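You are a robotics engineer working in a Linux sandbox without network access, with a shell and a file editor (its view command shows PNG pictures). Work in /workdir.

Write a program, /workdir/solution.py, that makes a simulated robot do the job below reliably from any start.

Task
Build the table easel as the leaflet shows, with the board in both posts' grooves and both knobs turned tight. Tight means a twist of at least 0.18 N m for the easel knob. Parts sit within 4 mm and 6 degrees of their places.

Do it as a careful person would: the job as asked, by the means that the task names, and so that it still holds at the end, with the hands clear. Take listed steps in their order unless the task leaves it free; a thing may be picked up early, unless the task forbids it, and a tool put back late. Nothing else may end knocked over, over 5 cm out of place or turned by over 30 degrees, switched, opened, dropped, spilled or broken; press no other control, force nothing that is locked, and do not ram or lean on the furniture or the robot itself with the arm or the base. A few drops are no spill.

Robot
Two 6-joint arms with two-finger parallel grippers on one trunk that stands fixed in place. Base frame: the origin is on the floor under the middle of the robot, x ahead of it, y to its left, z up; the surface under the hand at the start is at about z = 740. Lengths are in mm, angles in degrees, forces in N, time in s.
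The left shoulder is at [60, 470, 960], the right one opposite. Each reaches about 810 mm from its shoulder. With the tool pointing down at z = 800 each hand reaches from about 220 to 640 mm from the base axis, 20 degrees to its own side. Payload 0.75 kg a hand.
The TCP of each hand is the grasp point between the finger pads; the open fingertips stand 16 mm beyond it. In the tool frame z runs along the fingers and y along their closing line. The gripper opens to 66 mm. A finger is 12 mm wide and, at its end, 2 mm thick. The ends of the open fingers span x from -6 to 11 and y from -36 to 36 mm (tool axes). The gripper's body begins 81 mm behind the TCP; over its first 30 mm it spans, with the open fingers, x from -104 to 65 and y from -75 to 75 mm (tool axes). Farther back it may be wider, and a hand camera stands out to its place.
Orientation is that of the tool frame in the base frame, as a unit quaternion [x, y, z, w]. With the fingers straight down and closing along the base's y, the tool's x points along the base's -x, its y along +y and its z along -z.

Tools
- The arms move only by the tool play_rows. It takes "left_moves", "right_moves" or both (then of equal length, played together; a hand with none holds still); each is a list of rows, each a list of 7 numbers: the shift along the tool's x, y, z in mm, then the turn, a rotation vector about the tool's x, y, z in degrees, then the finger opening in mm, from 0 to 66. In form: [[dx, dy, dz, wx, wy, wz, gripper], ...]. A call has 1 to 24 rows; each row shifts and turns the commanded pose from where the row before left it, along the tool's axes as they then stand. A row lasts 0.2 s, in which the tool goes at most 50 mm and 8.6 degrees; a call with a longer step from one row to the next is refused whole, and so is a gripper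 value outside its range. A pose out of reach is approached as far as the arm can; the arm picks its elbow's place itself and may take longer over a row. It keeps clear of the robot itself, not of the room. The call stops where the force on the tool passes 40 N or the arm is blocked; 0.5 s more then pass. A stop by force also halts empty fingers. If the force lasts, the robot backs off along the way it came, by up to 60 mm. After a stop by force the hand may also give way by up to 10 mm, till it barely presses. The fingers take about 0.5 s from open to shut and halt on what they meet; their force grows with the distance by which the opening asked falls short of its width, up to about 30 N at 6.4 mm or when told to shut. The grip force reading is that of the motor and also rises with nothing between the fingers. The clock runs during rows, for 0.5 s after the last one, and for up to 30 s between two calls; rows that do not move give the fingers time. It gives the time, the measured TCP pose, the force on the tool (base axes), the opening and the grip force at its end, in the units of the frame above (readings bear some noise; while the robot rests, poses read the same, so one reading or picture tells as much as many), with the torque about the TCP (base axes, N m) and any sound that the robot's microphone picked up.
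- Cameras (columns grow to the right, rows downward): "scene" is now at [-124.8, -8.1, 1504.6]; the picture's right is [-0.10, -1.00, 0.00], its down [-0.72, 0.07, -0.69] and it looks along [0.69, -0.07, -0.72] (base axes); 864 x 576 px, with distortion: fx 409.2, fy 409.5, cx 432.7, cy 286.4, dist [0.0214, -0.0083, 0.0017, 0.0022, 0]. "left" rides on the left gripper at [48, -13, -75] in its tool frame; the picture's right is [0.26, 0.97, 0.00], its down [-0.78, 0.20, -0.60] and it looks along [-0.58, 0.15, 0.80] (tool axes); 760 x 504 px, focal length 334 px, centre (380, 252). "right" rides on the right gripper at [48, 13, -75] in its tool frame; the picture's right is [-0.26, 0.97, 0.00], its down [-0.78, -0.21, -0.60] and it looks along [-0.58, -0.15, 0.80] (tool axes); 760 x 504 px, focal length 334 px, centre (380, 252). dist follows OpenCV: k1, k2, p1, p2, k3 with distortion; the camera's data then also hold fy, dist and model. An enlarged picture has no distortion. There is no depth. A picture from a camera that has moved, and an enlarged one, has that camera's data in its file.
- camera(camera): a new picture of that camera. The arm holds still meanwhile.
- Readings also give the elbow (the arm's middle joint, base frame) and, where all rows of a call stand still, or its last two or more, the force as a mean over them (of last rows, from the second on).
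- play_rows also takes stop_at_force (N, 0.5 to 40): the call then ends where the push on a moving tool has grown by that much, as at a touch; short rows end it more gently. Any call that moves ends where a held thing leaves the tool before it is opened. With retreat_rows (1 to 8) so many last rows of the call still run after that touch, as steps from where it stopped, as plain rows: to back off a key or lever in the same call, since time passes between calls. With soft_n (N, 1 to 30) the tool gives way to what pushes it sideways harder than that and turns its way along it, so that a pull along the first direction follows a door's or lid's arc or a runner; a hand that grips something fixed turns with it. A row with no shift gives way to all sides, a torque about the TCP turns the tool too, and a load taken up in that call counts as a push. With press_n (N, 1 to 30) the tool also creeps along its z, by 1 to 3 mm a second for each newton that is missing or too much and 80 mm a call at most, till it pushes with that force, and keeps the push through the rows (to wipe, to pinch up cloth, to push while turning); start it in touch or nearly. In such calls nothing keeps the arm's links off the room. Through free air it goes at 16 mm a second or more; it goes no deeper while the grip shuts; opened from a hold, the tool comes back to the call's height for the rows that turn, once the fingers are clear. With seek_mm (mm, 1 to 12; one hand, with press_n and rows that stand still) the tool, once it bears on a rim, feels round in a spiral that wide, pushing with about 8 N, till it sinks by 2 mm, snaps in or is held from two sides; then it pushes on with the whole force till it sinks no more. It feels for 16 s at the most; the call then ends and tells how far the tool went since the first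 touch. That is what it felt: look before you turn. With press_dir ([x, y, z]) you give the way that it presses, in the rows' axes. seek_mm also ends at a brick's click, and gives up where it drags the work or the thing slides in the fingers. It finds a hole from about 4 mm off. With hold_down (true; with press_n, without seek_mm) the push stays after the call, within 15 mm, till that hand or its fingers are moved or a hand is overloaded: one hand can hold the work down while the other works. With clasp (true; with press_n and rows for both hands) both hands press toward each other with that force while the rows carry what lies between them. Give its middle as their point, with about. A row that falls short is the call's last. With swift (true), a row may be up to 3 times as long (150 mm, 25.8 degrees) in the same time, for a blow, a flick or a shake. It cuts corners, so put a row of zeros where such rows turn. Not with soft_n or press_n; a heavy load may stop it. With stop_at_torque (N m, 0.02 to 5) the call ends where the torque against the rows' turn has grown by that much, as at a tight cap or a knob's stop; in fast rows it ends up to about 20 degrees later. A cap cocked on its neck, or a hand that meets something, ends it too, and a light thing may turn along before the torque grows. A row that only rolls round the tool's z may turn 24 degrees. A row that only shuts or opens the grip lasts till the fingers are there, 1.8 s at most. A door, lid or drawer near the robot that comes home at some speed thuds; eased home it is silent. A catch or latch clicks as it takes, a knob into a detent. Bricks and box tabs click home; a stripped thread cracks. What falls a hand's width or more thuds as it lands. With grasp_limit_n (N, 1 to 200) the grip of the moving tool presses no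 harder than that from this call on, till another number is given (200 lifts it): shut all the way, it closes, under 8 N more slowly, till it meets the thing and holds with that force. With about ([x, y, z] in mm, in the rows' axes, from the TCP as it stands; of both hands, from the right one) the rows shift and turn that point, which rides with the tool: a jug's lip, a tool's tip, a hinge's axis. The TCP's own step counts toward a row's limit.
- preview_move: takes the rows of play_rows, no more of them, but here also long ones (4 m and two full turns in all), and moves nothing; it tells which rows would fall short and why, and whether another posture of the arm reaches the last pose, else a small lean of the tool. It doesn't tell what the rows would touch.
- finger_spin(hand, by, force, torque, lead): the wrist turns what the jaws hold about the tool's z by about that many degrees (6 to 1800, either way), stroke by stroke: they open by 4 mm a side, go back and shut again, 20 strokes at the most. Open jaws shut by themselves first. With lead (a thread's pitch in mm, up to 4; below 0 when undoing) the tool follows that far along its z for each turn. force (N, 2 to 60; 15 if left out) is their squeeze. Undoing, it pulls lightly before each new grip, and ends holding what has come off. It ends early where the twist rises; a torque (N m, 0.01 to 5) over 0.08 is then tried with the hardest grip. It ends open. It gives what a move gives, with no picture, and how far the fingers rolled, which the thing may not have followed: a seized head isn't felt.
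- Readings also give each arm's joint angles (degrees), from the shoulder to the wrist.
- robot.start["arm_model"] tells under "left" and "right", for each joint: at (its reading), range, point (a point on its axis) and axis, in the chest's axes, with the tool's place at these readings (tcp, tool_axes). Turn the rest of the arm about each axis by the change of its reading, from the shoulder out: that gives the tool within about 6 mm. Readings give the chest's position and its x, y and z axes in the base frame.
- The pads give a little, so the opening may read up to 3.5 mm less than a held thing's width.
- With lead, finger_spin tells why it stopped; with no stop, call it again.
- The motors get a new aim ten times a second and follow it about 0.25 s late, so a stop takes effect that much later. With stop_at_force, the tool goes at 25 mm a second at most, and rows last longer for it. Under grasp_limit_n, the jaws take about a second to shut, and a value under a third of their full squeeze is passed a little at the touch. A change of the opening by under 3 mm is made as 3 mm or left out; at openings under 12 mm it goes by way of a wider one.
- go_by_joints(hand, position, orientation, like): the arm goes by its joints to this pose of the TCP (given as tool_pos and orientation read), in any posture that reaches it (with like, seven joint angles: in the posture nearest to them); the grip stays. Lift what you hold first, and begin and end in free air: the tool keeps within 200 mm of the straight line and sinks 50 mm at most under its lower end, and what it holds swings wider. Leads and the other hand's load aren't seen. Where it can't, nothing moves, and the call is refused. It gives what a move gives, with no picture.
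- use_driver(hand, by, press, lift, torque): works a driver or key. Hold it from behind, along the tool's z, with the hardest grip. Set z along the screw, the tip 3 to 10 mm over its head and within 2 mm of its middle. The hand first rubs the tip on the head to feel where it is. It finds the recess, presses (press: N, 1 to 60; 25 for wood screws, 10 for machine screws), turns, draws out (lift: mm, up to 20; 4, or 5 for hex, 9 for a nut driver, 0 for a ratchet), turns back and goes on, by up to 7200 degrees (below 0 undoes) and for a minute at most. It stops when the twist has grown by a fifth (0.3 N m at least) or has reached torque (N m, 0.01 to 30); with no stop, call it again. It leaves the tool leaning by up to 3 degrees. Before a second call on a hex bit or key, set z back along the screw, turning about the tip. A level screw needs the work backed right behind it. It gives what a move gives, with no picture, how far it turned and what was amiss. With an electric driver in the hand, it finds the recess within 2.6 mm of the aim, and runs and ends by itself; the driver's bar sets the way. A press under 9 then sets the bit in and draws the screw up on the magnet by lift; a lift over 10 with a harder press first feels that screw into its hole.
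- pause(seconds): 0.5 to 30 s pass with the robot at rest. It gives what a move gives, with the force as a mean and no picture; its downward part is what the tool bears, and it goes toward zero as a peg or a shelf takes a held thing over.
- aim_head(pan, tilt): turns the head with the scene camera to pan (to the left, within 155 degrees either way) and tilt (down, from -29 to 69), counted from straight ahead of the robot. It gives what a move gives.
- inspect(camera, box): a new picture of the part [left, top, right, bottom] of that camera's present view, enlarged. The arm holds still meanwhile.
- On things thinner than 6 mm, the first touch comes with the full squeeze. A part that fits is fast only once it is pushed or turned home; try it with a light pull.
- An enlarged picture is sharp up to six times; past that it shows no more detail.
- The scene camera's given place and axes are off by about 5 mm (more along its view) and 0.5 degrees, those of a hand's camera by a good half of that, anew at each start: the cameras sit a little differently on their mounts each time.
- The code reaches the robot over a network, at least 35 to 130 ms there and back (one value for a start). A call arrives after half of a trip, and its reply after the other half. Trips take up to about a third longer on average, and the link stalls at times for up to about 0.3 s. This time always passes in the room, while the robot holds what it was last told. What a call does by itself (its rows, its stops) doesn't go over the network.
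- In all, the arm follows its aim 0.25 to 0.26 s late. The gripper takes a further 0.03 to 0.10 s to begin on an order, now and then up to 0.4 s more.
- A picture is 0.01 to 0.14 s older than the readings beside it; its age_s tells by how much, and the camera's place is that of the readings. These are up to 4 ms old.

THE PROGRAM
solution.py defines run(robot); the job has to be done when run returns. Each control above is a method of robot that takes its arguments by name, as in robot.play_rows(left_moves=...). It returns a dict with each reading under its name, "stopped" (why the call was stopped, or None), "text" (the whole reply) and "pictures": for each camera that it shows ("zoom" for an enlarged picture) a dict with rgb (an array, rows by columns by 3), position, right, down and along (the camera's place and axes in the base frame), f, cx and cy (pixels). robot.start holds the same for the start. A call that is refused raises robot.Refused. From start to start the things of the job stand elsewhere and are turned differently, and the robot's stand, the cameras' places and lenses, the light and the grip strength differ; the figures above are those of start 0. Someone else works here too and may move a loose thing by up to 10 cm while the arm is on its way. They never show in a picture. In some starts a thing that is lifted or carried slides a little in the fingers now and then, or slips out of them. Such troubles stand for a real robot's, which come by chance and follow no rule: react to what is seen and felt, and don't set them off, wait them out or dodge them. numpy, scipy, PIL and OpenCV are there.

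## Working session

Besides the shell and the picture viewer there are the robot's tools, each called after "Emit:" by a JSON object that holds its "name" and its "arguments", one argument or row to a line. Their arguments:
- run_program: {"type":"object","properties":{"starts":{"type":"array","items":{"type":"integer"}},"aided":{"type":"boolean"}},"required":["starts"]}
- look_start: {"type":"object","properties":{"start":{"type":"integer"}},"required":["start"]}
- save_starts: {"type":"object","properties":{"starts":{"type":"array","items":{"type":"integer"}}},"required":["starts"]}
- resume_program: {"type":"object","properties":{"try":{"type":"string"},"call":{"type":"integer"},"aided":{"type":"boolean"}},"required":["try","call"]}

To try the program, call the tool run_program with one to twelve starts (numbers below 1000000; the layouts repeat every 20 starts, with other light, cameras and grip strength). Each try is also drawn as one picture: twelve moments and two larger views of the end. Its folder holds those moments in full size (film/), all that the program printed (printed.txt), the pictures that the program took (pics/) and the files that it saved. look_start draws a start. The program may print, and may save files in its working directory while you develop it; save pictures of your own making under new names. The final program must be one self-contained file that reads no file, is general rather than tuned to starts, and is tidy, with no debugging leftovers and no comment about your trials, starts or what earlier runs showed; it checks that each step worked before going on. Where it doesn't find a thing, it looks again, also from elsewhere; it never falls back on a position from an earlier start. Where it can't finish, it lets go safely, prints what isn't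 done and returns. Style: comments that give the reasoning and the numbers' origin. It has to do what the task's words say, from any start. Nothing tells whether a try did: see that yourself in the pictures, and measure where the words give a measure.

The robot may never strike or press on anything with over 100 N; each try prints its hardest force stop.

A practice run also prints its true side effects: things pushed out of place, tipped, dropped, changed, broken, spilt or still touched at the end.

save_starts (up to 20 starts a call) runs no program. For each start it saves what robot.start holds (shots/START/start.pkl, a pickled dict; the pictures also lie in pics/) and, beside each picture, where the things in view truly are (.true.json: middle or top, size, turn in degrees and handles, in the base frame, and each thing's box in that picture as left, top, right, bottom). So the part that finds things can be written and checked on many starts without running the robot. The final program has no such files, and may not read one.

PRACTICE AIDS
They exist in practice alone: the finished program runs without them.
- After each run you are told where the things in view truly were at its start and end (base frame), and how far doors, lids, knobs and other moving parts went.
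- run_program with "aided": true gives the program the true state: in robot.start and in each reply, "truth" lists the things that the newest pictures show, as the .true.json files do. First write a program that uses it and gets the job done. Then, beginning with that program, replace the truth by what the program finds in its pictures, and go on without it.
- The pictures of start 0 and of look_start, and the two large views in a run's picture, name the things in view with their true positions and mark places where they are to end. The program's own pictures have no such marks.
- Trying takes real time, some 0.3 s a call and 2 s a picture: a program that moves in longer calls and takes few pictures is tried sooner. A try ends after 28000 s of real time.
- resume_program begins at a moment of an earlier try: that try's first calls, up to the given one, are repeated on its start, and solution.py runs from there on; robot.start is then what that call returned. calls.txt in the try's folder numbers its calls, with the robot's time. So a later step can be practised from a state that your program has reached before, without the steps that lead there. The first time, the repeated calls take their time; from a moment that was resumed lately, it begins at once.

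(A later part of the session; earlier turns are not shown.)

```bash
cd /workdir; cat src/10_geometry.py src/20_shapes.py
```

```text
import itertools
from collections import Counter, namedtuple

import cv2
import numpy as np
from scipy.linalg import block_diag
from scipy.spatial import ConvexHull
from scipy.spatial.transform import Rotation

# ---------------------------------------------------------------------------
# Geometry. Poses are 4 x 4 matrices, lengths mm, angles degrees.
# ---------------------------------------------------------------------------

X, Y, Z = np.eye(3)


def unit(v):
    v = np.asarray(v, float)
    return v / (np.linalg.norm(v, axis=-1, keepdims=True) + 1e-12)


def pose(rotation=None, position=(0, 0, 0)):
    t = np.eye(4)
    if rotation is not None:
        t[:3, :3] = rotation
    t[:3, 3] = position
    return t


def shift(x=0.0, y=0.0, z=0.0):
    return pose(None, (x, y, z))


def turn(axis, angle, about=(0, 0, 0)):
    """The motion that turns by `angle` round `axis` through the point `about`."""
    r = cv2.Rodrigues(unit(axis) * np.radians(angle))[0]
    return pose(r, np.asarray(about, float) - r @ about)


def frame(z, x, position=(0, 0, 0)):
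    """The pose with this z axis whose x axis lies nearest to `x`."""
    z = unit(z)
    x = unit(np.asarray(x, float) - z * np.dot(x, z))
    return pose(np.c_[x, np.cross(z, x), z], position)


def inverse(t):
    return pose(t[:3, :3].T, -t[:3, :3].T @ t[:3, 3])


def apply(t, points):
    return np.asarray(points, float) @ t[:3, :3].T + t[:3, 3]


def rotvec(t):
    return np.degrees(Rotation.from_matrix(t[:3, :3]).as_rotvec())


def twist(step, about=(0, 0, 0)):
    """The motion that turns by the rotation vector step[3:] round `about`, then shifts by step[:3]."""
    return shift(*step[:3]) @ turn(step[3:], np.linalg.norm(step[3:]), about)


def difference(a, b, point=(0, 0, 0)):
    """Shift of a body's `point` and turn, in the axes of the frame both poses are given in, from b to a."""
    return np.r_[apply(a, point) - apply(b, point), rotvec(a @ inverse(b))]


def gap(a, b, point=(0, 0, 0)):
    """Distance and angle between two poses."""
    d = difference(a, b, point)
    return np.linalg.norm(d[:3]), np.linalg.norm(d[3:])


def blend(a, b, share, point=(0, 0, 0)):
    """The pose on the way from a to b along which the body's `point` goes straight."""
    return twist(difference(b, a, point) * share, apply(a, point)) @ a


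def heading(v):
    return np.degrees(np.arctan2(v[1], v[0]))


def angle_between(a, b):
    return np.degrees(np.arccos(np.clip(unit(a) @ unit(b), -1, 1)))


def wrap(angle, period=360):
    return (angle + period / 2) % period - period / 2


def ramp(v, zero, one):
    return np.clip((v - zero) / (one - zero), 0, 1)


# ---------------------------------------------------------------------------
# Shapes. Outer sizes are the kit's; holes, grooves and chamfers were measured in
# enlarged pictures of the parts and of the gripper.
# ---------------------------------------------------------------------------

TABLE = 740.0                 # the surface under the hands
TRAY_FLOOR = TABLE + 4
BASE_TOP = TABLE + 30
POST_X, FORK_X, CUP_X = 100.0, 92.0, 82.0    # the base's holes, either side of its middle
FORK_Y, CUP_Y = 54.0, -53.0
SOCKET_DEPTH = 22.0           # of all the holes in the base
POST_LENGTH, STUD_LENGTH = 180.0, 22.0
NOTCH_FLOOR = 50.0            # above the fork's foot
BOARD_WIDTH, BOARD_HEIGHT = 189.0, 156.0
RAIL_THICKNESS = 12.0
KNOB_HEIGHT, KNOB_GRIP = 21.0, 13.0      # the pads bear on the middle of its head
THREAD_LENGTH = 6.0           # a knob drops onto its stud till it is this far over the rail; M6, so 1 mm a turn
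FINGER_TIP = 16.0             # beyond the TCP
PINCH = np.array([3.5, 0, 10])    # the middle of the pads' ends, in the tool's axes: that is where they bear


def rectangle(width, depth, radius=0.0, middle=(0, 0)):
    points = []
    for k, corner in enumerate(((1, 1), (-1, 1), (-1, -1), (1, -1))):
        for a in np.radians(90 * k + (np.linspace(0, 90, 5) if radius else np.zeros(1))):
            points.append(np.multiply(corner, (width / 2 - radius, depth / 2 - radius))
                          + radius * np.array([np.cos(a), np.sin(a)]))
    return np.array(points) + middle


def circle(radius, middle=(0, 0), count=36):
    a = np.arange(count) * 2 * np.pi / count
    return np.c_[np.cos(a), np.sin(a)] * np.reshape(radius, (-1, 1)) + middle


def extrude(outline, *heights):
    return np.array([(x, y, z) for z in heights for x, y in outline], float)


def cuboid(xs, ys, zs):
    return np.array(list(itertools.product(xs, ys, zs)), float)


class Solid:
    """A convex piece of a body: it hides what lies behind it and is in the way of the hands."""

    def __init__(self, points):
        hull = ConvexHull(points)
        self.corners = np.asarray(points, float)[hull.vertices]
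        self.planes = np.unique(np.round(hull.equations, 3), axis=0)
        self.middle = (self.corners.min(0) + self.corners.max(0)) / 2
        self.radius = np.linalg.norm(self.corners - self.middle, axis=1).max()

    def skin(self, spacing=9.0):
        """Points along the edges: two convex solids that meet have an edge of one inside the other."""
        on_face = np.abs(self.corners @ self.planes[:, :3].T + self.planes[:, 3]) < 0.2
        points = [self.corners]
        for i, j in zip(*np.nonzero(np.triu(on_face.astype(int) @ on_face.T >= 2, 1))):
            count = int(np.linalg.norm(self.corners[i] - self.corners[j]) / spacing)
            points.append(np.linspace(self.corners[i], self.corners[j], count + 2)[1:-1])
        points = np.vstack(points)
        return points[np.unique(np.round(points / (spacing / 2)), axis=0, return_index=True)[1]]

    def distance(self, points):
        """Distance to the farthest face plane: exact in front of a face, too small near a corner."""
        return (points @ self.planes[:, :3].T + self.planes[:, 3]).max(-1)

    def hides(self, points, eye):
        start = points @ self.planes[:, :3].T + self.planes[:, 3] + 0.25
        rate = unit(eye - points) @ self.planes[:, :3].T
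        reach = -start / np.where(np.abs(rate) < 1e-9, 1e-9, rate)
        enter = np.where(rate < 0, reach, 0).max(1)
        leave = np.where(rate >= 0, reach, np.inf).min(1)
        return np.minimum(leave, np.linalg.norm(eye - points, axis=1)) > np.maximum(enter, 0) + 0.1


class Shape:
    """Points along a body's edges, each with the two faces that meet there, and its solids."""
    SPACING = 2.0

    def __init__(self, colour):
        self.colour = colour
        self.solids = []
        self.samples = []
        self.bulk = []                # the corners of what has the body's own colour

    def edge(self, a, b, normals, chamfer=0.0, rim=False, colour=None):
        """`rim`: the edge of a hole, with the body's own colour on both sides."""
        length = np.linalg.norm(b - a)
        count = max(1, round(length / self.SPACING))
        n1, n2 = unit(normals)
        inward1, inward2 = unit(n1 * (n1 @ n2) - n2), unit(n2 * (n1 @ n2) - n1)
        for share in (np.arange(count) + 0.5) / count:
            self.samples.append((a + (b - a) * share, unit(b - a), n1, n2, inward1, inward2, chamfer,
                                 rim, n1 @ n2 < 0.6, length / count, colour or self.colour))

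    def outline(self, outline, z, up, chamfer=0.0, rim=False, place=np.eye(4), colour=None):
        for a, b in zip(outline, np.roll(outline, -1, 0)):
            out = unit([b[1] - a[1], a[0] - b[0], 0]) * (-1 if rim else 1)
            self.edge(apply(place, [*a, z]), apply(place, [*b, z]), np.array([up * Z, out]) @ place[:3, :3].T,
                      chamfer, rim, colour)

    def prism(self, outline, low, high, chamfers=(0, 0, 0), place=np.eye(4), pieces=None, ends=(1, 1), colour=None):
        """An anticlockwise outline drawn out along z; chamfers at its foot, sides and top."""
        for wanted, z, up, chamfer in zip(ends, (low, high), (-1, 1), chamfers[::2]):
            if wanted:
                self.outline(outline, z, up, chamfer, place=place, colour=colour)
        for before, point, after in zip(np.roll(outline, 1, 0), outline, np.roll(outline, -1, 0)):
            u, v = point - before, after - point
            if u[0] * v[1] - u[1] * v[0] > 1e-6:
                normals = np.array([[u[1], -u[0], 0], [v[1], -v[0], 0]]) @ place[:3, :3].T
                self.edge(apply(place, [*point, low + chamfers[0]]), apply(place, [*point, high - chamfers[2]]),
                          normals, chamfers[1], colour=colour)
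        for piece in pieces or [outline]:
            self.solids.append(Solid(apply(place, extrude(piece, low, high))))
            if colour is None:
                self.bulk += list(self.solids[-1].corners)
        return self

    def finish(self, creases=True):
        """`creases`: whether an edge shows where both its faces are in view."""
        if self.samples:
            (self.points, self.tangents, self.normal1, self.normal2, self.inward1, self.inward2, self.chamfers,
             self.rims, self.sharp, self.lengths, self.colours) = map(np.array, zip(*self.samples))
            self.sharp &= creases
        self.corners = np.vstack([s.corners for s in self.solids])
        self.bulk = np.array(self.bulk or self.corners)
        self.middle = (self.bulk.min(0) + self.bulk.max(0)) / 2
        self.radius = np.linalg.norm(self.corners - self.middle, axis=1).max()
        self.skin = np.vstack([s.skin() for s in self.solids])
        return self


UPRIGHT = turn(X, 90)         # stands an outline drawn in x and y up in x and z


def base_shape():
    """Origin in the middle of the top; x along it, y toward the forks."""
    s = Shape("wood").prism(rectangle(250, 172, 10), -30, 0, (1, 0, 1))
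    for side in (-1, 1):
        for hole in (rectangle(23, 23, 0, (side * POST_X, 0)), rectangle(13, 35, 0, (side * FORK_X, FORK_Y)),
                     circle(22.7, (side * CUP_X, CUP_Y))):
            s.outline(hole, 0, 1, 0.1, rim=True)
    return s.finish()


def fork_shape():
    """Origin under the foot; x across the prongs, z toward them."""
    half = np.array([(17, 0), (17, 63), (13, 68), (8, 68), (5.7, 62), (5.7, 52.5), (3, NOTCH_FLOOR)])
    prong = np.array([(5.7, 50), (17, 50), (17, 63), (13, 68), (8, 68), (5.7, 62)])
    pieces = [rectangle(34, 50, 0, (0, 25)), prong, prong * (-1, 1)]
    return Shape("blue").prism(np.r_[half, half[::-1] * (-1, 1)], -6, 6, (0.8, 0.8, 0.8), UPRIGHT, pieces).finish()


def post_shape():
    """Origin under the foot; z toward the stud, the groove on the +x face."""
    s = Shape("wood")
    cheek = rectangle(6, 8.5, 0, (8, 6.75))
    s.prism(rectangle(22, 22), 0, POST_LENGTH, (0.5, 0.35, 0.5), pieces=[rectangle(16, 22, 0, (-3, 0)), cheek, cheek * (1, -1)])
    for side in (-1, 1):
        s.edge(np.array([11, 2.5 * side, 1.5]), np.array([11, 2.5 * side, POST_LENGTH]), [X, -side * Y], rim=True)
    s.prism(circle(2.9, count=16), POST_LENGTH, POST_LENGTH + STUD_LENGTH, (0, 0, 1.0), ends=(0, 1), colour="any")
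    return s.finish()


def board_shape():
    """Origin in the middle; x along the long edges, y through it."""
    return Shape("green").prism(rectangle(BOARD_WIDTH, BOARD_HEIGHT, 4), -2, 2, (0.9, 0, 0.9), UPRIGHT).finish(creases=False)


def rail_shape():
    """Origin in the middle; x along it, z along its holes."""
    s = Shape("wood").prism(rectangle(232, 24, 6.5), -6, 6, (0.8, 0, 0.8))
    for side, up in itertools.product((-1, 1), (-1, 1)):
        s.outline(circle(3.45, (side * POST_X, 0), 16), 6 * up, up, 0.6, rim=True)
    return s.finish()


def roll_shape():
    """Origin in the middle; z along the axle."""
    s = Shape("white").prism(circle(20.9), -80, 80, (0.5, 0, 0.5))
    s.prism(circle(5, count=20), 80, 105.6, (0, 0, 0.8), ends=(0, 1), colour="wood")
    s.prism(circle(5, count=20), -105.6, -80, (0.8, 0, 0), ends=(1, 0), colour="wood")
    return s.finish()


def cup_shape():
    """Origin under the bottom; z toward the mouth."""
    s = Shape("yellow").prism(circle(21.8), 0, 54, (1.6, 0, 0.4))
    s.outline(circle(19.8), 54, 1, 0.2, rim=True)
    return s.finish(creases=False)


def knob_shape():
    """Origin under the hub; z toward the head, a lobe on x."""
    s = Shape("red").prism(circle(15.75 + np.cos(np.arange(48) * np.pi / 4), count=48), 7, KNOB_HEIGHT, (0.3, 0, 0.7))
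    return s.prism(circle(10, count=24), 0, 7, (0.5, 0, 0), ends=(1, 0)).finish(creases=False)


def tray_shape():
    """Origin under the middle; x along the longer sides."""
    rims = [rectangle(330, 6, 0, (0, s * 137)) for s in (-1, 1)] + [rectangle(6, 280, 0, (s * 162, 0)) for s in (-1, 1)]
    s = Shape("tray").prism(rectangle(330, 280, 14), 0, 16, (3.5, 0, 6), pieces=rims)
    s.solids.append(Solid(extrude(rectangle(330, 280), 0, TRAY_FLOOR - TABLE)))
    return s.finish(creases=False)


def block_shape(*pieces):
    """A body that is only in the way and isn't looked for."""
    s = Shape(None)
    s.solids = [Solid(p) for p in pieces]
    return s.finish()


def finger_shape(side):
    """In the tool's axes, from the inner face at the tip. The faces part toward the root."""
    def section(xs, ys, z):
        return np.array([(xs[0], ys[0], z), (xs[0], ys[1], z), (xs[1], ys[1], z), (xs[1], ys[0], z)]) * (1, side, 1)

    tip, neck = section((-1.5, 8.5), (0, 1.8), FINGER_TIP), section((-11.7, 14.7), (2.7, 14.5), -14)
    knee, root = section((-30, 28), (8, 28), -45), section((-22, 22), (8, 28), -79)
    s = Shape("black")
    normals = [unit(np.cross(tip[(k + 1) % 4] - tip[k], neck[k] - tip[k])) for k in range(4)]
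    normals = [n * np.sign(n @ (tip[k] - np.r_[tip, neck].mean(0))) for k, n in enumerate(normals)]
    for k in range(4):
        s.edge(tip[k], tip[(k + 1) % 4], [normals[k], Z])
        s.edge(tip[k], neck[k], [normals[k], normals[k - 1]])
    s.solids = [Solid(np.r_[tip, neck]), Solid(np.r_[neck, knee, root])]
    return s.finish(creases=False)


def palm_shape(side):
    """The fingers' slide, their motor, a bracket, the camera and the wrist, in the tool's axes."""
    return block_shape(cuboid((-38, 33), (-75, 75), (-104, -79)), cuboid((-38, 15), (-22, 22), (-140, -104)),
                       cuboid((-114, -37), (-24, 24), (-144, -102)),
                       cuboid((41, 66), (-13 * side - 14, -13 * side + 14), (-98, -76)),
                       cuboid((-30, 30), (-30, 30), (-215, -140)))


UPPER_ARM_SHAPE = block_shape(cuboid((-35, 35), (-45, 45), (0, 270)), cuboid((-30, 95), (-55, 55), (260, 340)))
FOREARM_SHAPE = block_shape(cuboid((0, 190), (-22, 22), (-22, 22)), cuboid((190, 320), (-38, 38), (-26, 26)))
SHAPES = dict(base=base_shape(), fork=fork_shape(), post=post_shape(), board=board_shape(), rail=rail_shape(),
              roll=roll_shape(), cup=cup_shape(), knob=knob_shape(), tray=tray_shape())


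class Body:
    """A shape at a pose, given in its parent's frame (the room's if it has none).

    `doubt` is the covariance of that pose at the next look: of the shift of the `pivot` and of the
    turn, along the parent's axes. After a look it goes back to `play`. `bounds` holds a pose and the
    least and greatest shifts and turns from it that the body's floor or `seat` allows. `ties` lists
    its holes that are on a stud, each as (point, post, point of the post)."""

    def __init__(self, name, shape=None, local=None, parent=None):
        self.name, self.shape, self.parent = name, shape, parent
        self.local = np.eye(4) if local is None else local
        self.bounds = self.seat = None
        self.ties, self.flat = [], True
        self.guesses = []             # other poses that it may have taken since it was last seen
        self.allow(0, 0)

    @property
    def pose(self):
        return self.local if self.parent is None else self.parent.pose @ self.local

    @pose.setter
    def pose(self, value):
        self.local = value if self.parent is None else inverse(self.parent.pose) @ value

    def attach(self, parent):
        where = self.pose
        self.parent, self.bounds, self.seat, self.ties = parent, None, None, []
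        self.pose = where

    def lineage(self):
        return [self] + (self.parent.lineage() if self.parent else [])

    def allow(self, shifts, turns, pivot=(0, 0, 0)):
        self.play = self.doubt = variances(shifts, turns)
        self.pivot = np.asarray(pivot, float)

    def loosen(self, shifts, turns):
        self.doubt = self.play + variances(shifts, turns)

    def lay(self, flat=True):
        """A loose thing may shift and turn in the plane. Its height is only as sure as the pictures are;
        less so if it doesn't lie `flat` on a known floor."""
        self.attach(None)
        self.flat, ease = flat, 1 if flat else 6
        self.allow((0.7, 0.7, 0.25 * ease), (0.1 * ease, 0.1 * ease, 0.5 if self.name != "knob" else 3), self.shape.middle)
        height, tilt = (0.7, 0.3) if self.name == "base" else (1.2, 0.7)
        slack = ease * np.array([np.inf, np.inf, height, tilt, tilt, np.inf])
        self.bounds = self.local, -slack, slack

    def confine(self):
        """Without this, a pose would wander off in the directions that the pictures show poorly."""
        if self.bounds:
            anchor, low, high = self.bounds
            step = np.clip(difference(self.local, anchor, self.pivot), low, high)
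            self.local = twist(step, apply(anchor, self.pivot)) @ anchor


def placed(bodies):
    return [(body.shape, body.pose) for body in bodies]


def variances(shifts, turns):
    return np.diag(np.r_[np.broadcast_to(shifts, 3), np.broadcast_to(turns, 3)] ** 2 + 1e-6)
```

```bash
cd /workdir; cat src/70_plan.py
```

```text
# ---------------------------------------------------------------------------
# Planning: room to move, ways between postures, and the choice of hand and grasp.
# ---------------------------------------------------------------------------

STANDOFF = 40.0     # from here the fingers go straight in
HOVER = 14.0        # a part is first held this far over the rim that it is to enter
SPIN_STANDOFF = 28.0        # over the knobs the arms have little height to spare
STROKE = 155.0      # the wrist rolls from this far back to this far on
TIGHT = 1.0         # the least clearance that a plan may have
# A square foot has 0.5 mm of play in its hole, less than the arm can be aimed to. Tilted, its lowest corner dips
# into the hole from 3 mm off, is drawn into the hole's corner, and stays there while the part is set upright.
# Each step: mm along the diagonal past the hole's corner, mm over the rim, share of the tilt.
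CORNER_FIRST = ((-5, 5, 1), (-5, 2, 1), (-5, -2.8, 1), (5, -2.8, 1), (5, -5, 0.55), (5, -7.5, 0.2), (2, -12, 0))
FEET = dict(post=(11, 11, 0), fork=(17, 6, 0))
# The play of a part in its place, as shifts and turns along the base's axes. A post leans by the play of its foot
# over the socket's depth, and takes board, rail and knobs along. Heights have a mm more for the pictures' errors.
PLAY = dict(fork=(0.6, 0.6, 1, 3, 3, 2), post=(0.6, 0.6, 1.3, 2.2, 2.2, 2.5), roll=(3, 2, 1.3, 180, 0.6, 1),
            board=(2, 1.5, 1.3, 2.2, 0.6, 0.8), rail=(6, 6, 1.3, 2.5, 0.6, 3), knob=(6, 6, 1.3, 4, 4, 180),
            cup=(1, 1, 1.3, 1.5, 1.5, 180))
# The table, and the robot's own platform, which ends 115 mm ahead of the shoulders.
FURNITURE = Body("furniture", block_shape(cuboid((150, 900), (-900, 900), (TABLE - 60, TABLE)),
                                          cuboid((-300, 175), (-620, 620), (TABLE, 836))))
WALL_SHAPE = block_shape(cuboid((0, 300), (-700, 700), (TABLE, TABLE + 290)))


def clearance(movers, obstacles, enough=30.0):
    """The least distance between two lists of (shape, pose), or `enough` if that is less."""
    least = enough
    for shape, where in movers:
        centre = apply(where, shape.middle)
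        for other, there in obstacles:
            if np.linalg.norm(centre - apply(there, other.middle)) > shape.radius + other.radius + least:
                continue
            relative = inverse(there) @ where
            for a, b, t in ((shape, other, relative), (other, shape, inverse(relative))):
                points, near = apply(t, a.skin), apply(t, a.middle)
                for solid in b.solids:
                    if solid.distance(near) < a.radius + least:
                        least = min(least, solid.distance(points).min())
    return least


def hand_at(arm, tool, opening):
    return [(arm.tool.shape, tool)] + [(f.shape, tool @ shift(0, s * opening / 2)) for f, s in zip(arm.fingers, (-1, 1))]


def limbs_at(arm, q):
    return [(limb.shape, where) for limb, where in zip(arm.limbs, arm.limb_poses(q))]


def strain(q):
    """What speaks against a posture: a straight elbow or wrist, where small moves take large turns,
    and joints near their stops."""
    to_stop = np.minimum(q - JOINT_LOW, JOINT_HIGH - q).min()
    return 12 * ramp(q[2], 50, 20) ** 2 + 14 * ramp(abs(q[4]), 28, 6) ** 2 + 6 * ramp(to_stop, 20, 3) + abs(q[3]) / 45


def pinches(kind):
    """Where a part may be gripped: (point, closing axis, width, what speaks against it), in its own axes."""
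    if kind == "fork":
        return ([((0, 0, z), X, 34, abs(z - 46) / 5) for z in (38, 46, 54)]
                + [((0, 0, z), Y, 12, 1 + abs(z - 42) / 5) for z in (34, 42)])
    if kind == "post":      # near the middle its weight twists it least; the top is for a hand from above
        return [((0, 0, z), axis, 22, (z - 95) / 25 + against)
                for z in (100, 112, 124, 136, 148, 160) for axis, against in ((Y, 0), (X, 1))]
    if kind == "rail":
        return [((x, 0, 0), axis, width, abs(x) / 6) for x in (-15, 0, 15) for axis, width in ((Y, 24), (Z, 12))]
    if kind == "roll":
        return [((0, 0, z), t[:3, 0], 42, abs(z) / 4) for z in (-12, 0, 12) for t in turns(Z, 24)[:12]]
    if kind == "cup":
        return [((0, 0, z), t[:3, 0], 44, abs(z - 38) / 8) for z in (38, 44) for t in turns(Z, 16)[:8]]
    if kind == "knob":
        return [((0, 0, KNOB_GRIP), t[:3, 1], 33, 0) for t in turns(Z, 12)[:6]]


class Grasp:
    """The tool's pose in a part's frame, with the fingers closing along `axis` on `point`."""

    def __init__(self, point, axis, approach, width, cost=0.0, spare=14, leeway=2.0):
        self.local = frame(approach, np.cross(axis, approach), point) @ shift(*-PINCH)
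        self.point, self.axis, self.width, self.cost = np.array(point, float), axis, width, cost
        self.opening, self.leeway = min(width + spare, 66), leeway
        self.standoff, self.extra_rise = STANDOFF, 0

    def holds(self, opening):
        """The pads give by 3.5 mm at most."""
        return opening > max(1.0, self.width - 4.5)

    def fits(self, opening):
        """Wider than this, the fingers have caught something else too. `leeway` is for a part taken askew."""
        return self.holds(opening) and opening < self.width + self.leeway

    def approach(self, where):
        """The tool's poses from the standoff to the grasp on a part at this pose."""
        return [where @ self.local @ shift(0, 0, -back) for back in (self.standoff, STANDOFF / 2, 0)]


class Scoop(Grasp):
    """The board lies on ribs, and the hand is too wide to take it level. So the hand, wide open and sloping
    as little as it can, slides its lower finger under a long edge. That finger lifts the edge as it closes."""
    BITE = 18.0       # of the board between the fingers: at a slope of 30 degrees that fills the gap under it

    def __init__(self, edge, offset, skew, side, slope):
        inward = turn(Y, skew)[:3, :3] @ (-edge * Z)
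        self.rim = np.array([offset, 0, edge * BOARD_HEIGHT / 2])
        super().__init__(self.rim + inward * (self.BITE - FINGER_TIP + PINCH[2]), side * Y, inward, 4,
                         abs(offset) / 6 + abs(skew) / 10 + (slope - 22) / 1.5, spare=62, leeway=8)
        self.edge, self.slope = edge, slope
        self.extra_rise = BOARD_HEIGHT * np.sin(np.radians(slope)) - self.opening / 2

    def approach(self, where):
        """Down to the floor before the edge, and in under it."""
        out, rim = where[:3, 2] * self.edge, apply(where, self.rim)
        tool = turn(np.cross(out, Z), self.slope, rim) @ where @ self.local
        # The board is 4 mm thick, and at the bite the finger's face has fallen back by 1.5 mm.
        under = shift(0, 0, -1.5) @ tool @ shift(0, np.sign(tool[2, 1]) * (self.opening / 2 + 1.5))
        before = shift(*(self.BITE + 8) * out) @ under
        return [shift(0, 0, STANDOFF) @ before, before, under]


def grasps(kind, where):
    """The grasps with the fingers closing as level as can be, and not from below, on a part at this pose.
    On a thin part they are raised till the fingertips keep 1.5 mm off the floor."""
    if kind == "board":
        return [Scoop(*choice) for choice in
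                itertools.product((-1, 1), range(-28, 29, 14), range(-45, 46, 9), (-1, 1), (24, 27, 30, 33, 37))]
    found = []
    up = where[2, :3]
    floor = (SHAPES[kind].corners @ up).min()
    level = max(0.14, min(abs(axis @ up) for _, axis, _, _ in pinches(kind)) + 0.02)
    for point, axis, width, cost in pinches(kind):
        if abs(axis @ up) < level:
            steepest = -unit(up - axis * (axis @ up))
            for tilt, side in itertools.product(range(-90, 91, 5 if kind == "fork" else 10), (-1, 1)):
                approach = turn(axis, tilt)[:3, :3] @ steepest
                below = (FINGER_TIP - PINCH[2]) * np.cos(np.radians(tilt)) + 5 * abs(np.sin(np.radians(tilt)))
                lift = max(0, floor + 1.5 + below - up @ point)
                found.append(Grasp(point + lift * up, side * axis, approach, width, cost + lift / 3 + abs(tilt) / 40,
                                   12 if kind == "fork" else 14))
                # A post taken end-on reaches deep into the hand, which has to start from beyond it.
                x, _, z = apply(inverse(found[-1].local), SHAPES[kind].skin).T
                found[-1].standoff = max(STANDOFF, FINGER_TIP + 12 - z[np.abs(x - PINCH[0]) < 22].min(initial=0))
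    return found


def spin_pose(knob, x):
    """The tool's pose for spinning a knob. The pads' middle lies 3.5 mm off the wrist's axis; 1.5 mm of that
    are granted to them, lest they squeeze the knob out, and the soft arm follows the wobble."""
    return frame(-Z, x, apply(knob.pose, (0, 0, KNOB_GRIP))) @ shift(-1.5, 0, -PINCH[2])


class Goal:
    """A place for a part: its pose in `parent`, how far it slides in from above, the points that go in first,
    the turns that leave it the same, and the goals `under` it."""

    def __init__(self, title, kind, parent, local, depth, tips=((0, 0, 0),), alike=(np.eye(4),), under=()):
        self.title, self.kind, self.parent, self.local = title, kind, parent, local
        self.depth, self.alike, self.under = depth, alike, under
        self.tips = np.array(tips, float)
        self.hover = depth + (STUD_LENGTH + 8 if kind == "board" else HOVER)     # the board comes in over the studs
        self.bite = min(3, depth / 2)       # so deep in, a part has surely passed the rim
        self.seated, self.tight, self.turns = None, kind != "knob", 0.0

    @property
    def part(self):
        """What has been seen to sit here."""
        return self.seated if self.seated and self.seated.seat is self and not self.seated.guesses else None

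    @property
    def done(self):
        return bool(self.part and self.tight)

    def supports(self):
        return [goal.part for goal in self.under if goal.part] or [self.parent]

    def bounds(self, where):
        """For a part near this pose: its place in the base's frame, and its play. A knob may be anywhere on its thread."""
        play = np.array(PLAY[self.kind], float)
        thread = THREAD_LENGTH * np.eye(6)[2] * (self.kind == "knob" and self.depth > 0)
        return inverse(self.parent.pose) @ self.nearest(where), -play - thread, play

    def pivot(self, anchor):
        return apply(inverse(anchor) @ self.local, self.tips.mean(0))

    def met_by(self, part, base):
        anchor, low, high = self.bounds(part.pose)
        step = difference(inverse(base.pose) @ part.pose, anchor, self.pivot(anchor))
        return np.all((step > low - 1) & (step < high + 1))

    def seat(self, part, base):
        part.attach(base)
        part.seat, part.bounds, self.seated = self, self.bounds(part.pose), part
        part.allow(0.25, 0.3, self.pivot(part.bounds[0]))
        part.confine()
        for tip in self.tips_of(part.pose) if self.kind in ("rail", "knob") and self.depth else ():
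            post = min(self.parent.posts(), key=lambda post: np.linalg.norm(middle(post) - tip), default=None)
            if post:
                part.ties.append((apply(inverse(part.pose), tip), post, apply(inverse(post.pose), tip) * Z))
                post.loosen(0, 1)

    def resting(self, where):
        """The pose that a part takes when it is let go near `where`."""
        return self.nearest(where)

    def poses(self):
        place = self.parent.pose @ self.local
        return [place @ same for same in self.alike]

    def nearest(self, where):
        """The pose here that is most like `where`; a round part keeps its spin."""
        end = max(self.poses(), key=lambda end: np.sum(end[:3, :3] * where[:3, :3]))
        return end @ turn(Z, rotvec(inverse(end) @ where)[2]) if self.kind in ("roll", "cup", "knob") else end

    def marks(self):
        """Where the tips belong."""
        return apply(self.parent.pose @ self.local, self.tips)

    def tips_of(self, where):
        """Where they are on a part at this pose."""
        return apply(where @ inverse(self.nearest(where)), self.marks())

    def miss(self, where):
        return self.tips_of(where) - self.marks()


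class Berth(Goal):
    """A spot where a part is put down for the time being. Let go there, it sinks into the pose `rest`."""

    def __init__(self, kind, where, rest=None, alike=(np.eye(4),)):
        super().__init__("tray", kind, FURNITURE, where, 0, [SHAPES[kind].middle], alike)
        self.rest = rest

    def supports(self):
        return []

    def seat(self, part, base):
        part.lay()

    def resting(self, where):
        return self.nearest(where) if self.rest is None else self.rest


Plan = namedtuple("Plan", "cost arm part grasp start goal end arrival")


class Planner:
    def __init__(self, room):
        self.room = room
        self.lot = np.random.default_rng(0)
        self.whim = 0.0     # how much chance adds to a plan's cost, so that what failed isn't just repeated

    def obstacles(self, arm, without=()):
        """Beyond the trays stands the leaflet, 265 mm high; a wall there keeps the hands off it."""
        far = max((corners(tray)[:, 0].max() for tray in self.room.all("tray")), default=WORK_AREA[1][0] - 150)
        wall = (WALL_SHAPE, shift(far + 15))
        others = [body for other in self.room.arms if other is not arm for body in other.bodies]
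        return [wall] + placed(body for body in self.room.things + others + [FURNITURE] if body not in without)

    def way(self, arm, goal):
        """Postures through which the arm gets to `goal` by its joints. Where it can't go straight, it is
        raised at the shoulder or folded at the elbow on the way; failing that, detours are drawn by lot.
        The way keeps 25 mm from everything. Its ends have less, and it leaves them as steeply as it can."""
        obstacles = self.obstacles(arm, [arm.held])
        outposts = np.r_[[PINCH], apply(arm.held.local, arm.held.shape.corners) if arm.held else np.zeros((0, 3))]

        def room_at(q):
            tool = arm.model(q)
            load = [(arm.held.shape, tool @ arm.held.local)] if arm.held else []
            return clearance(hand_at(arm, tool, arm.opening) + limbs_at(arm, q) + load, obstacles, 25)

        ends = [(apply(arm.model(q), outposts), room_at(q)) for q in (arm.q, goal)]
        known = {}

        def free(a, b, slack, slope):
            count = int(np.abs(b - a) @ (10, 10, 8, 5, 6, 3) / 22) + 2     # mm that the hand goes for a degree
            for share in sorted(np.arange(1, count + 1) / count, key=lambda s: abs(s - 0.5)):
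                q = a + (b - a) * share
                if q.tobytes() not in known:
                    inside = np.all((q > JOINT_LOW) & (q < JOINT_HIGH))
                    known[q.tobytes()] = room_at(q) if inside else -np.inf, apply(arm.model(q), outposts)
                room, points = known[q.tobytes()]
                if all(room < min(25, at_end - 1.5 + slope * max(0, np.linalg.norm(points - end, axis=1).max() - slack))
                       for end, at_end in ends):
                    return False
            return True

        def escapes(q):
            """Straight up, and straight back along the fingers and then up."""
            tool = arm.model(q)
            runs = [[shift(0, 0, 70) @ tool], [shift(0, 0, 15) @ tool @ shift(0, 0, -60)]]
            return [[]] + [run for run in (arm.trace(run, q) for run in runs) if run]

        lifts = [size * np.array(way) for size in (7, 14, 24, 36) for way in ((0, -1, 0, 0, 1, 0), (0, -1.3, 0.8, 0, 0.5, 0))]
        detours = []
        for out, back in itertools.product(escapes(arm.q), escapes(goal)):
            a, b = [arm.q, *out][-1], [goal, *back][-1]
            middles = [[]] + [vias for lift in lifts for vias in ([a + lift], [b + lift], [a + lift, b + lift])]
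            middles += [[a + u, (a + b) / 2 + lifts[-1] + self.lot.normal(0, (15, 10, 15, 30, 25, 30)), b + v]
                        for u, v in self.lot.choice(lifts, (8, 2))]
            detours += [[arm.q, *out, *vias, *back, goal] for vias in middles]
        detours.sort(key=lambda path: np.abs(np.diff(path, axis=0)).sum() + 25 * len(path))
        for paths in (detours[:80], detours[80:]):
            for steepness, path in itertools.product(((8, 0.5), (25, 0.25), (120, 0.25)), paths):
                if all(free(a, b, *steepness) for a, b in zip(path, path[1:])):
                    return path[1:]
        raise Trouble(f"no free way for the {arm.hand} arm")

    def reach(self, arm, tools):
        """The least strain with which the arm goes through these poses, and its posture at the first."""
        best = (np.inf, None)
        for q in arm.postures(tools[0], 4):
            path = arm.trace(tools, q, 4)
            if path and np.abs(np.diff(path, axis=0)).max() < 45:
                best = min(best, (max(map(strain, path)), q), key=lambda b: b[0])
        return best

    def room_for(self, arm, q, tools, opening, obstacles):
        """Clearance of the hand on a run of poses. The fingertips are well known and may come nearer."""
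        least = np.inf
        for tool, q in zip(tools, arm.trace(tools, q)):
            hand = hand_at(arm, tool, opening)
            least = min(least, clearance(hand[:1] + limbs_at(arm, q), obstacles, 14) - 4, clearance(hand[1:], obstacles, 8) + 2)
            if least < TIGHT - 3:
                break
        return least

    def unseen(self, arm, tool, points):
        """The share of these points that lie outside the picture of the hand's camera."""
        x, y, z = apply(inverse(tool @ arm.camera.local), points).T
        return np.mean((np.abs(x) > 1.05 * z) | (np.abs(y) > 0.7 * z))

    def screened(self, arm, tool, opening, points):
        """The share of the room round these points that the hand hides from the head's camera."""
        around = np.vstack([point + extrude(circle(8, count=6), 0, 8) for point in points])
        return hidden(around, self.room.whole.pose[:3, 3], hand_at(arm, tool, opening)).mean()

    def over(self, arm, goal, tool):
        """The tool's pose that holds a part over its place. A board that has swung in the fingers
        may put that out of reach; it then leans toward the robot about its lower edge."""
        above = shift(0, 0, goal.hover) @ tool
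        if goal.kind != "board" or not goal.depth or not arm.held:
            return above
        edge = goal.parent.pose[:3, 0], goal.marks().mean(0) + goal.hover * Z
        leaning = {lean: turn(edge[0], lean, edge[1]) @ above for lean in (0, 5, 10)}
        return leaning[min(leaning, key=lambda lean: lean + min(map(strain, arm.postures(leaning[lean], 4)), default=np.inf))]

    def setting(self, arm, goal, grasp, tool):
        """The tool's poses from over the goal down to it and back off it."""
        heights = (goal.depth + 6, goal.depth / 2) if goal.kind == "board" else (goal.depth / 2,)
        return [self.over(arm, goal, tool), *[shift(0, 0, height) @ tool for height in heights], tool,
                tool @ shift(0, 0, -grasp.standoff / 2), tool @ shift(0, 0, -grasp.standoff)]

    def retreat(self, arm, far):
        """The roomiest way to back the open fingers off what they held: along them, rising more or less."""
        here, obstacles, options = arm.tool.pose, self.obstacles(arm), []
        for back, up in itertools.product((far, 0.6 * far, 0.25 * far), (0, 12, 25, 45)):
            tools = [shift(0, 0, up * share) @ here @ shift(0, 0, -back * share) for share in (0.3, 0.6, 1)]
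            if back + up >= 0.6 * far and arm.trace(tools, arm.q, 2):
                least = np.mean([self.room_for(arm, arm.q, [tool], arm.opening, obstacles) for tool in tools])
                options.append((min(least, 5) + (back - up / 3) / 15, tools[-1]))
        return max(options, key=lambda option: option[0], default=(0, here))[1]

    def leaning(self, arm, goal, signs, tilt):
        """The tool's poses that bring a square foot into its hole by one corner, and that corner in the tool's axes."""
        rim = shift(0, 0, goal.depth) @ goal.nearest(arm.held.pose)
        corner, out = apply(rim, np.multiply(FEET[goal.kind], signs)), rim[:3, :3] @ unit(signs)
        upright = rim @ inverse(arm.held.local)
        return ([shift(*along * out + up * Z) @ turn(np.cross(Z, out), share * tilt, corner) @ upright
                 for along, up, share in CORNER_FIRST], apply(inverse(upright), corner))

    def leanings(self, arm, goal):
        """The corners and tilts that the arm has reach and room for, the easiest first."""
        found, obstacles = [], self.obstacles(arm, [arm.held])
        for signs in itertools.product((-1, 1), (-1, 1), [0]) if goal.kind in FEET and goal.depth else ():
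            for tilt in (20, 14):
                tools = self.leaning(arm, goal, signs, tilt)[0]
                path = arm.trace(tools, arm.q, 3)
                if path and self.room_for(arm, arm.q, tools, arm.opening, obstacles) > TIGHT:
                    found.append((max(map(strain, path)) + np.abs(path[0] - arm.q).max() / 8 - tilt, signs, tilt))
                    break
        return [choice[1:] for choice in sorted(found)]

    def transfer(self, part, start, rise, goal, options=None):
        """The best plan to take a part from the pose `start`, out of which it has to rise so far, to a goal.
        If it is in a hand already, only its pose at the goal is left to choose."""
        plans = []
        holder = self.room.holder(part)

        def taking(grasp):
            tools = grasp.approach(start)
            return tools + [shift(0, 0, rise + grasp.extra_rise) @ tools[-1]]

        for arm in [holder] if holder else self.room.arms:
            tried = {}      # on a round part many grasps and turns come to the same pose of the hand
            for grasp in [arm.grasp] if holder else grasps(part.name, start) if options is None else options:
                cost, q = (0, arm.q) if holder else self.reach(arm, taking(grasp))
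                for end in goal.poses() if q is not None else ():
                    tool = end @ grasp.local
                    if tool[2, 2] < 0.1 + 0.3 * bool(holder):
                        key = (tool.round(1) + 0).tobytes()
                        if key not in tried:
                            more, there = self.reach(arm, self.setting(arm, goal, grasp, tool))
                            tried[key] = more + 4 * self.unseen(arm, tool, goal.marks()), there
                        more, there = tried[key]
                        if there is not None:
                            chance = self.whim * self.lot.random()
                            plans.append(Plan(grasp.cost + cost + more + chance, arm, part, grasp, q, goal, end, there))
        best, known = None, {}
        needed = TIGHT - 3 * bool(holder)       # once the part is in the hand, the margins may be used up
        for plan in sorted(plans, key=lambda plan: plan.cost):
            if best and plan.cost >= best.cost:
                break
            arm, grasp = plan.arm, plan.grasp
            obstacles = self.obstacles(arm, [part])
            if (arm, grasp) not in known:
                own = clearance(hand_at(arm, grasp.local, grasp.opening), [(part.shape, np.eye(4))])
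                known[arm, grasp] = np.inf if holder else (own > 2.5) * self.room_for(
                    arm, plan.start, taking(grasp), grasp.opening, obstacles)
            least, tool = known[arm, grasp], plan.end @ grasp.local
            if least > needed:
                tools = self.setting(arm, goal, grasp, tool)
                least = min(least, self.room_for(arm, plan.arrival, tools, grasp.opening, obstacles))
            if least > needed:
                screened = self.screened(arm, shift(0, 0, goal.depth + 6) @ tool, grasp.width, goal.marks() + goal.depth * Z)
                plan = plan._replace(cost=plan.cost + 6 * ramp(least, 8, TIGHT) ** 2 + 3 * screened)
                best = min(best or plan, plan, key=lambda plan: plan.cost)
        return best

    def delivery(self, arm, goal):
        """The plan for a part as it now lies in the hand."""
        arm.grasp.local = inverse(arm.held.local)
        return self.transfer(arm.held, None, 0, goal)

    def berths(self, part):
        """Free spots on the trays, the nearest first, where a part can lie as it was delivered.
        The board needs its ribs, and the roll its cradle."""
        others = placed(thing for thing in self.room.things if thing is not part)
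        rotations = RESTS[part.name][0][1]
        spots = [tray.pose @ shift(x, y, TRAY_FLOOR - TABLE) @ turn(Z, angle) for tray in self.room.all("tray")
                 for x in range(-120, 121, 40) for y in range(-100, 101, 40) for angle in (0, 90)]
        for spot in sorted(spots, key=lambda spot: gap(spot, part.pose)[0]) if part.name not in ("board", "roll") else ():
            ways = [spot @ resting(part.shape, rotation) for rotation in rotations]
            if clearance([(part.shape, shift(0, 0, 9) @ ways[0])], others) > 8:
                spins = turns(Z, 12) if part.name in ("cup", "knob") else [inverse(ways[0]) @ way for way in ways]
                yield Berth(part.name, ways[0], alike=spins)

    def spinning(self, knob):
        """The arm that best reaches a knob from straight above, and its posture there with the wrist wound back."""
        options = []
        for arm in self.room.arms:
            tools = [shift(0, 0, up) @ spin_pose(knob, -X) for up in (SPIN_STANDOFF, 0)]
            cost, q = self.reach(arm, tools)
            if q is not None:
                options.append((cost, arm, np.r_[q[:5], -STROKE]))
        if not options:
            raise Trouble("no hand reaches the knob from above")
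        return min(options, key=lambda option: option[0])[1:]

    def wall_run(self, arm, wall, path, within, back):
        """The tool's poses that hold a wall of the base along its path, after and before one 40 mm off it.
        The hand leans `back` from the posts by about so many degrees, and further to keep its wrist `within` so many
        mm of the shoulder: freely along the wall, since the pads pivot on it, and a little across it, since they taper."""
        along, across = np.radians(list(itertools.product(range(-50, 51, 2), range(-10, 11, 2)))).T
        leaning = unit(np.outer(np.tan(along), np.cross(wall.axis, Z)) + np.outer(np.tan(across), wall.axis) - Z)
        tools, liked = [], np.radians(back) * np.cross(wall.axis, Z)[1]
        for where in path:
            spot, ways = apply(where, wall.point), leaning @ where[:3, :3].T
            far = np.linalg.norm(spot - (WRIST_TO_TCP + PINCH[2]) * ways - shoulder(arm.side), axis=1) - within
            way = ways[np.argmin(np.maximum(far, 0) ** 2 + (60 * (along - liked)) ** 2 + (150 * across) ** 2)]
            tools.append(frame(way, np.cross(where[:3, :3] @ wall.axis, way), spot) @ shift(*-PINCH))
        return [tools[0] @ shift(0, 0, -STANDOFF), *tools, tools[-1] @ shift(0, 0, -STANDOFF)]

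    def drag(self, base, path):
        """For each arm a grasp on the wall between a cup's recess and the base's edge, and its poses and
        postures along the path; None if the hands can't both follow it. Where they come and go,
        each arm needs more room beside the other than while both hold on."""
        pairs, load = [], [part for part in self.room.things if part.parent is base]
        for sides in ((-1, 1), (1, -1)):
            choices = [[], []]
            for arm, side, options in zip(self.room.arms, sides, choices):
                obstacles = self.obstacles(arm, [base, *load])
                walls = (((side * 114.5, CUP_Y, -8), X, 21), ((side * CUP_X, -80.5, -8), Y, 11))
                for (point, axis, width), flip, within, back in itertools.product(
                        walls, (-1, 1), (575, 540, 480), (0, 20, 35) if load else [0]):
                    wall = Grasp(point, flip * axis, -Z, width, leeway=8)
                    tools = self.wall_run(arm, wall, path, within, back)
                    cost, q = self.reach(arm, tools)
                    if q is None:
                        continue
                    postures = arm.trace(tools, q)
                    loads = [[(part.shape, where @ part.local) for part in load] for where in (path[0], *path, path[-1])]
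                    if all(self.room_for(arm, q, [tool], wall.opening, obstacles + more) > TIGHT
                           for q, tool, more in zip(postures, tools, loads)):
                        cost += 4 * max(1 + tool[2, 2] for tool in tools) + self.whim * self.lot.random()
                        options.append((cost, wall, tools, postures))
            pairs += itertools.product(*choices)
        best, last = (np.inf, None), len(path) + 1
        for pair in sorted(pairs, key=lambda pair: pair[0][0] + pair[1][0]):
            cost, least = pair[0][0] + pair[1][0], 30
            for k in (0, last, *range(1, last, 2)):
                if least > 8 and cost + (30 - least) / 4 < best[0]:
                    hands = [hand_at(arm, tools[k], wall.opening) + limbs_at(arm, postures[k])
                             for arm, (_, wall, tools, postures) in zip(self.room.arms, pair)]
                    more = 16 * (k in (0, last))
                    least = clearance(*hands, least + more) - more
            if least > 8 and cost + (30 - least) / 4 < best[0]:
                best = (cost + (30 - least) / 4, [option[1:] for option in pair])
        note("drag", len(path), round(best[0], 1), [(o[0].point, o[2][0].round(), o[2][-1].round()) for o in best[1] or []])
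        return best[1]
```

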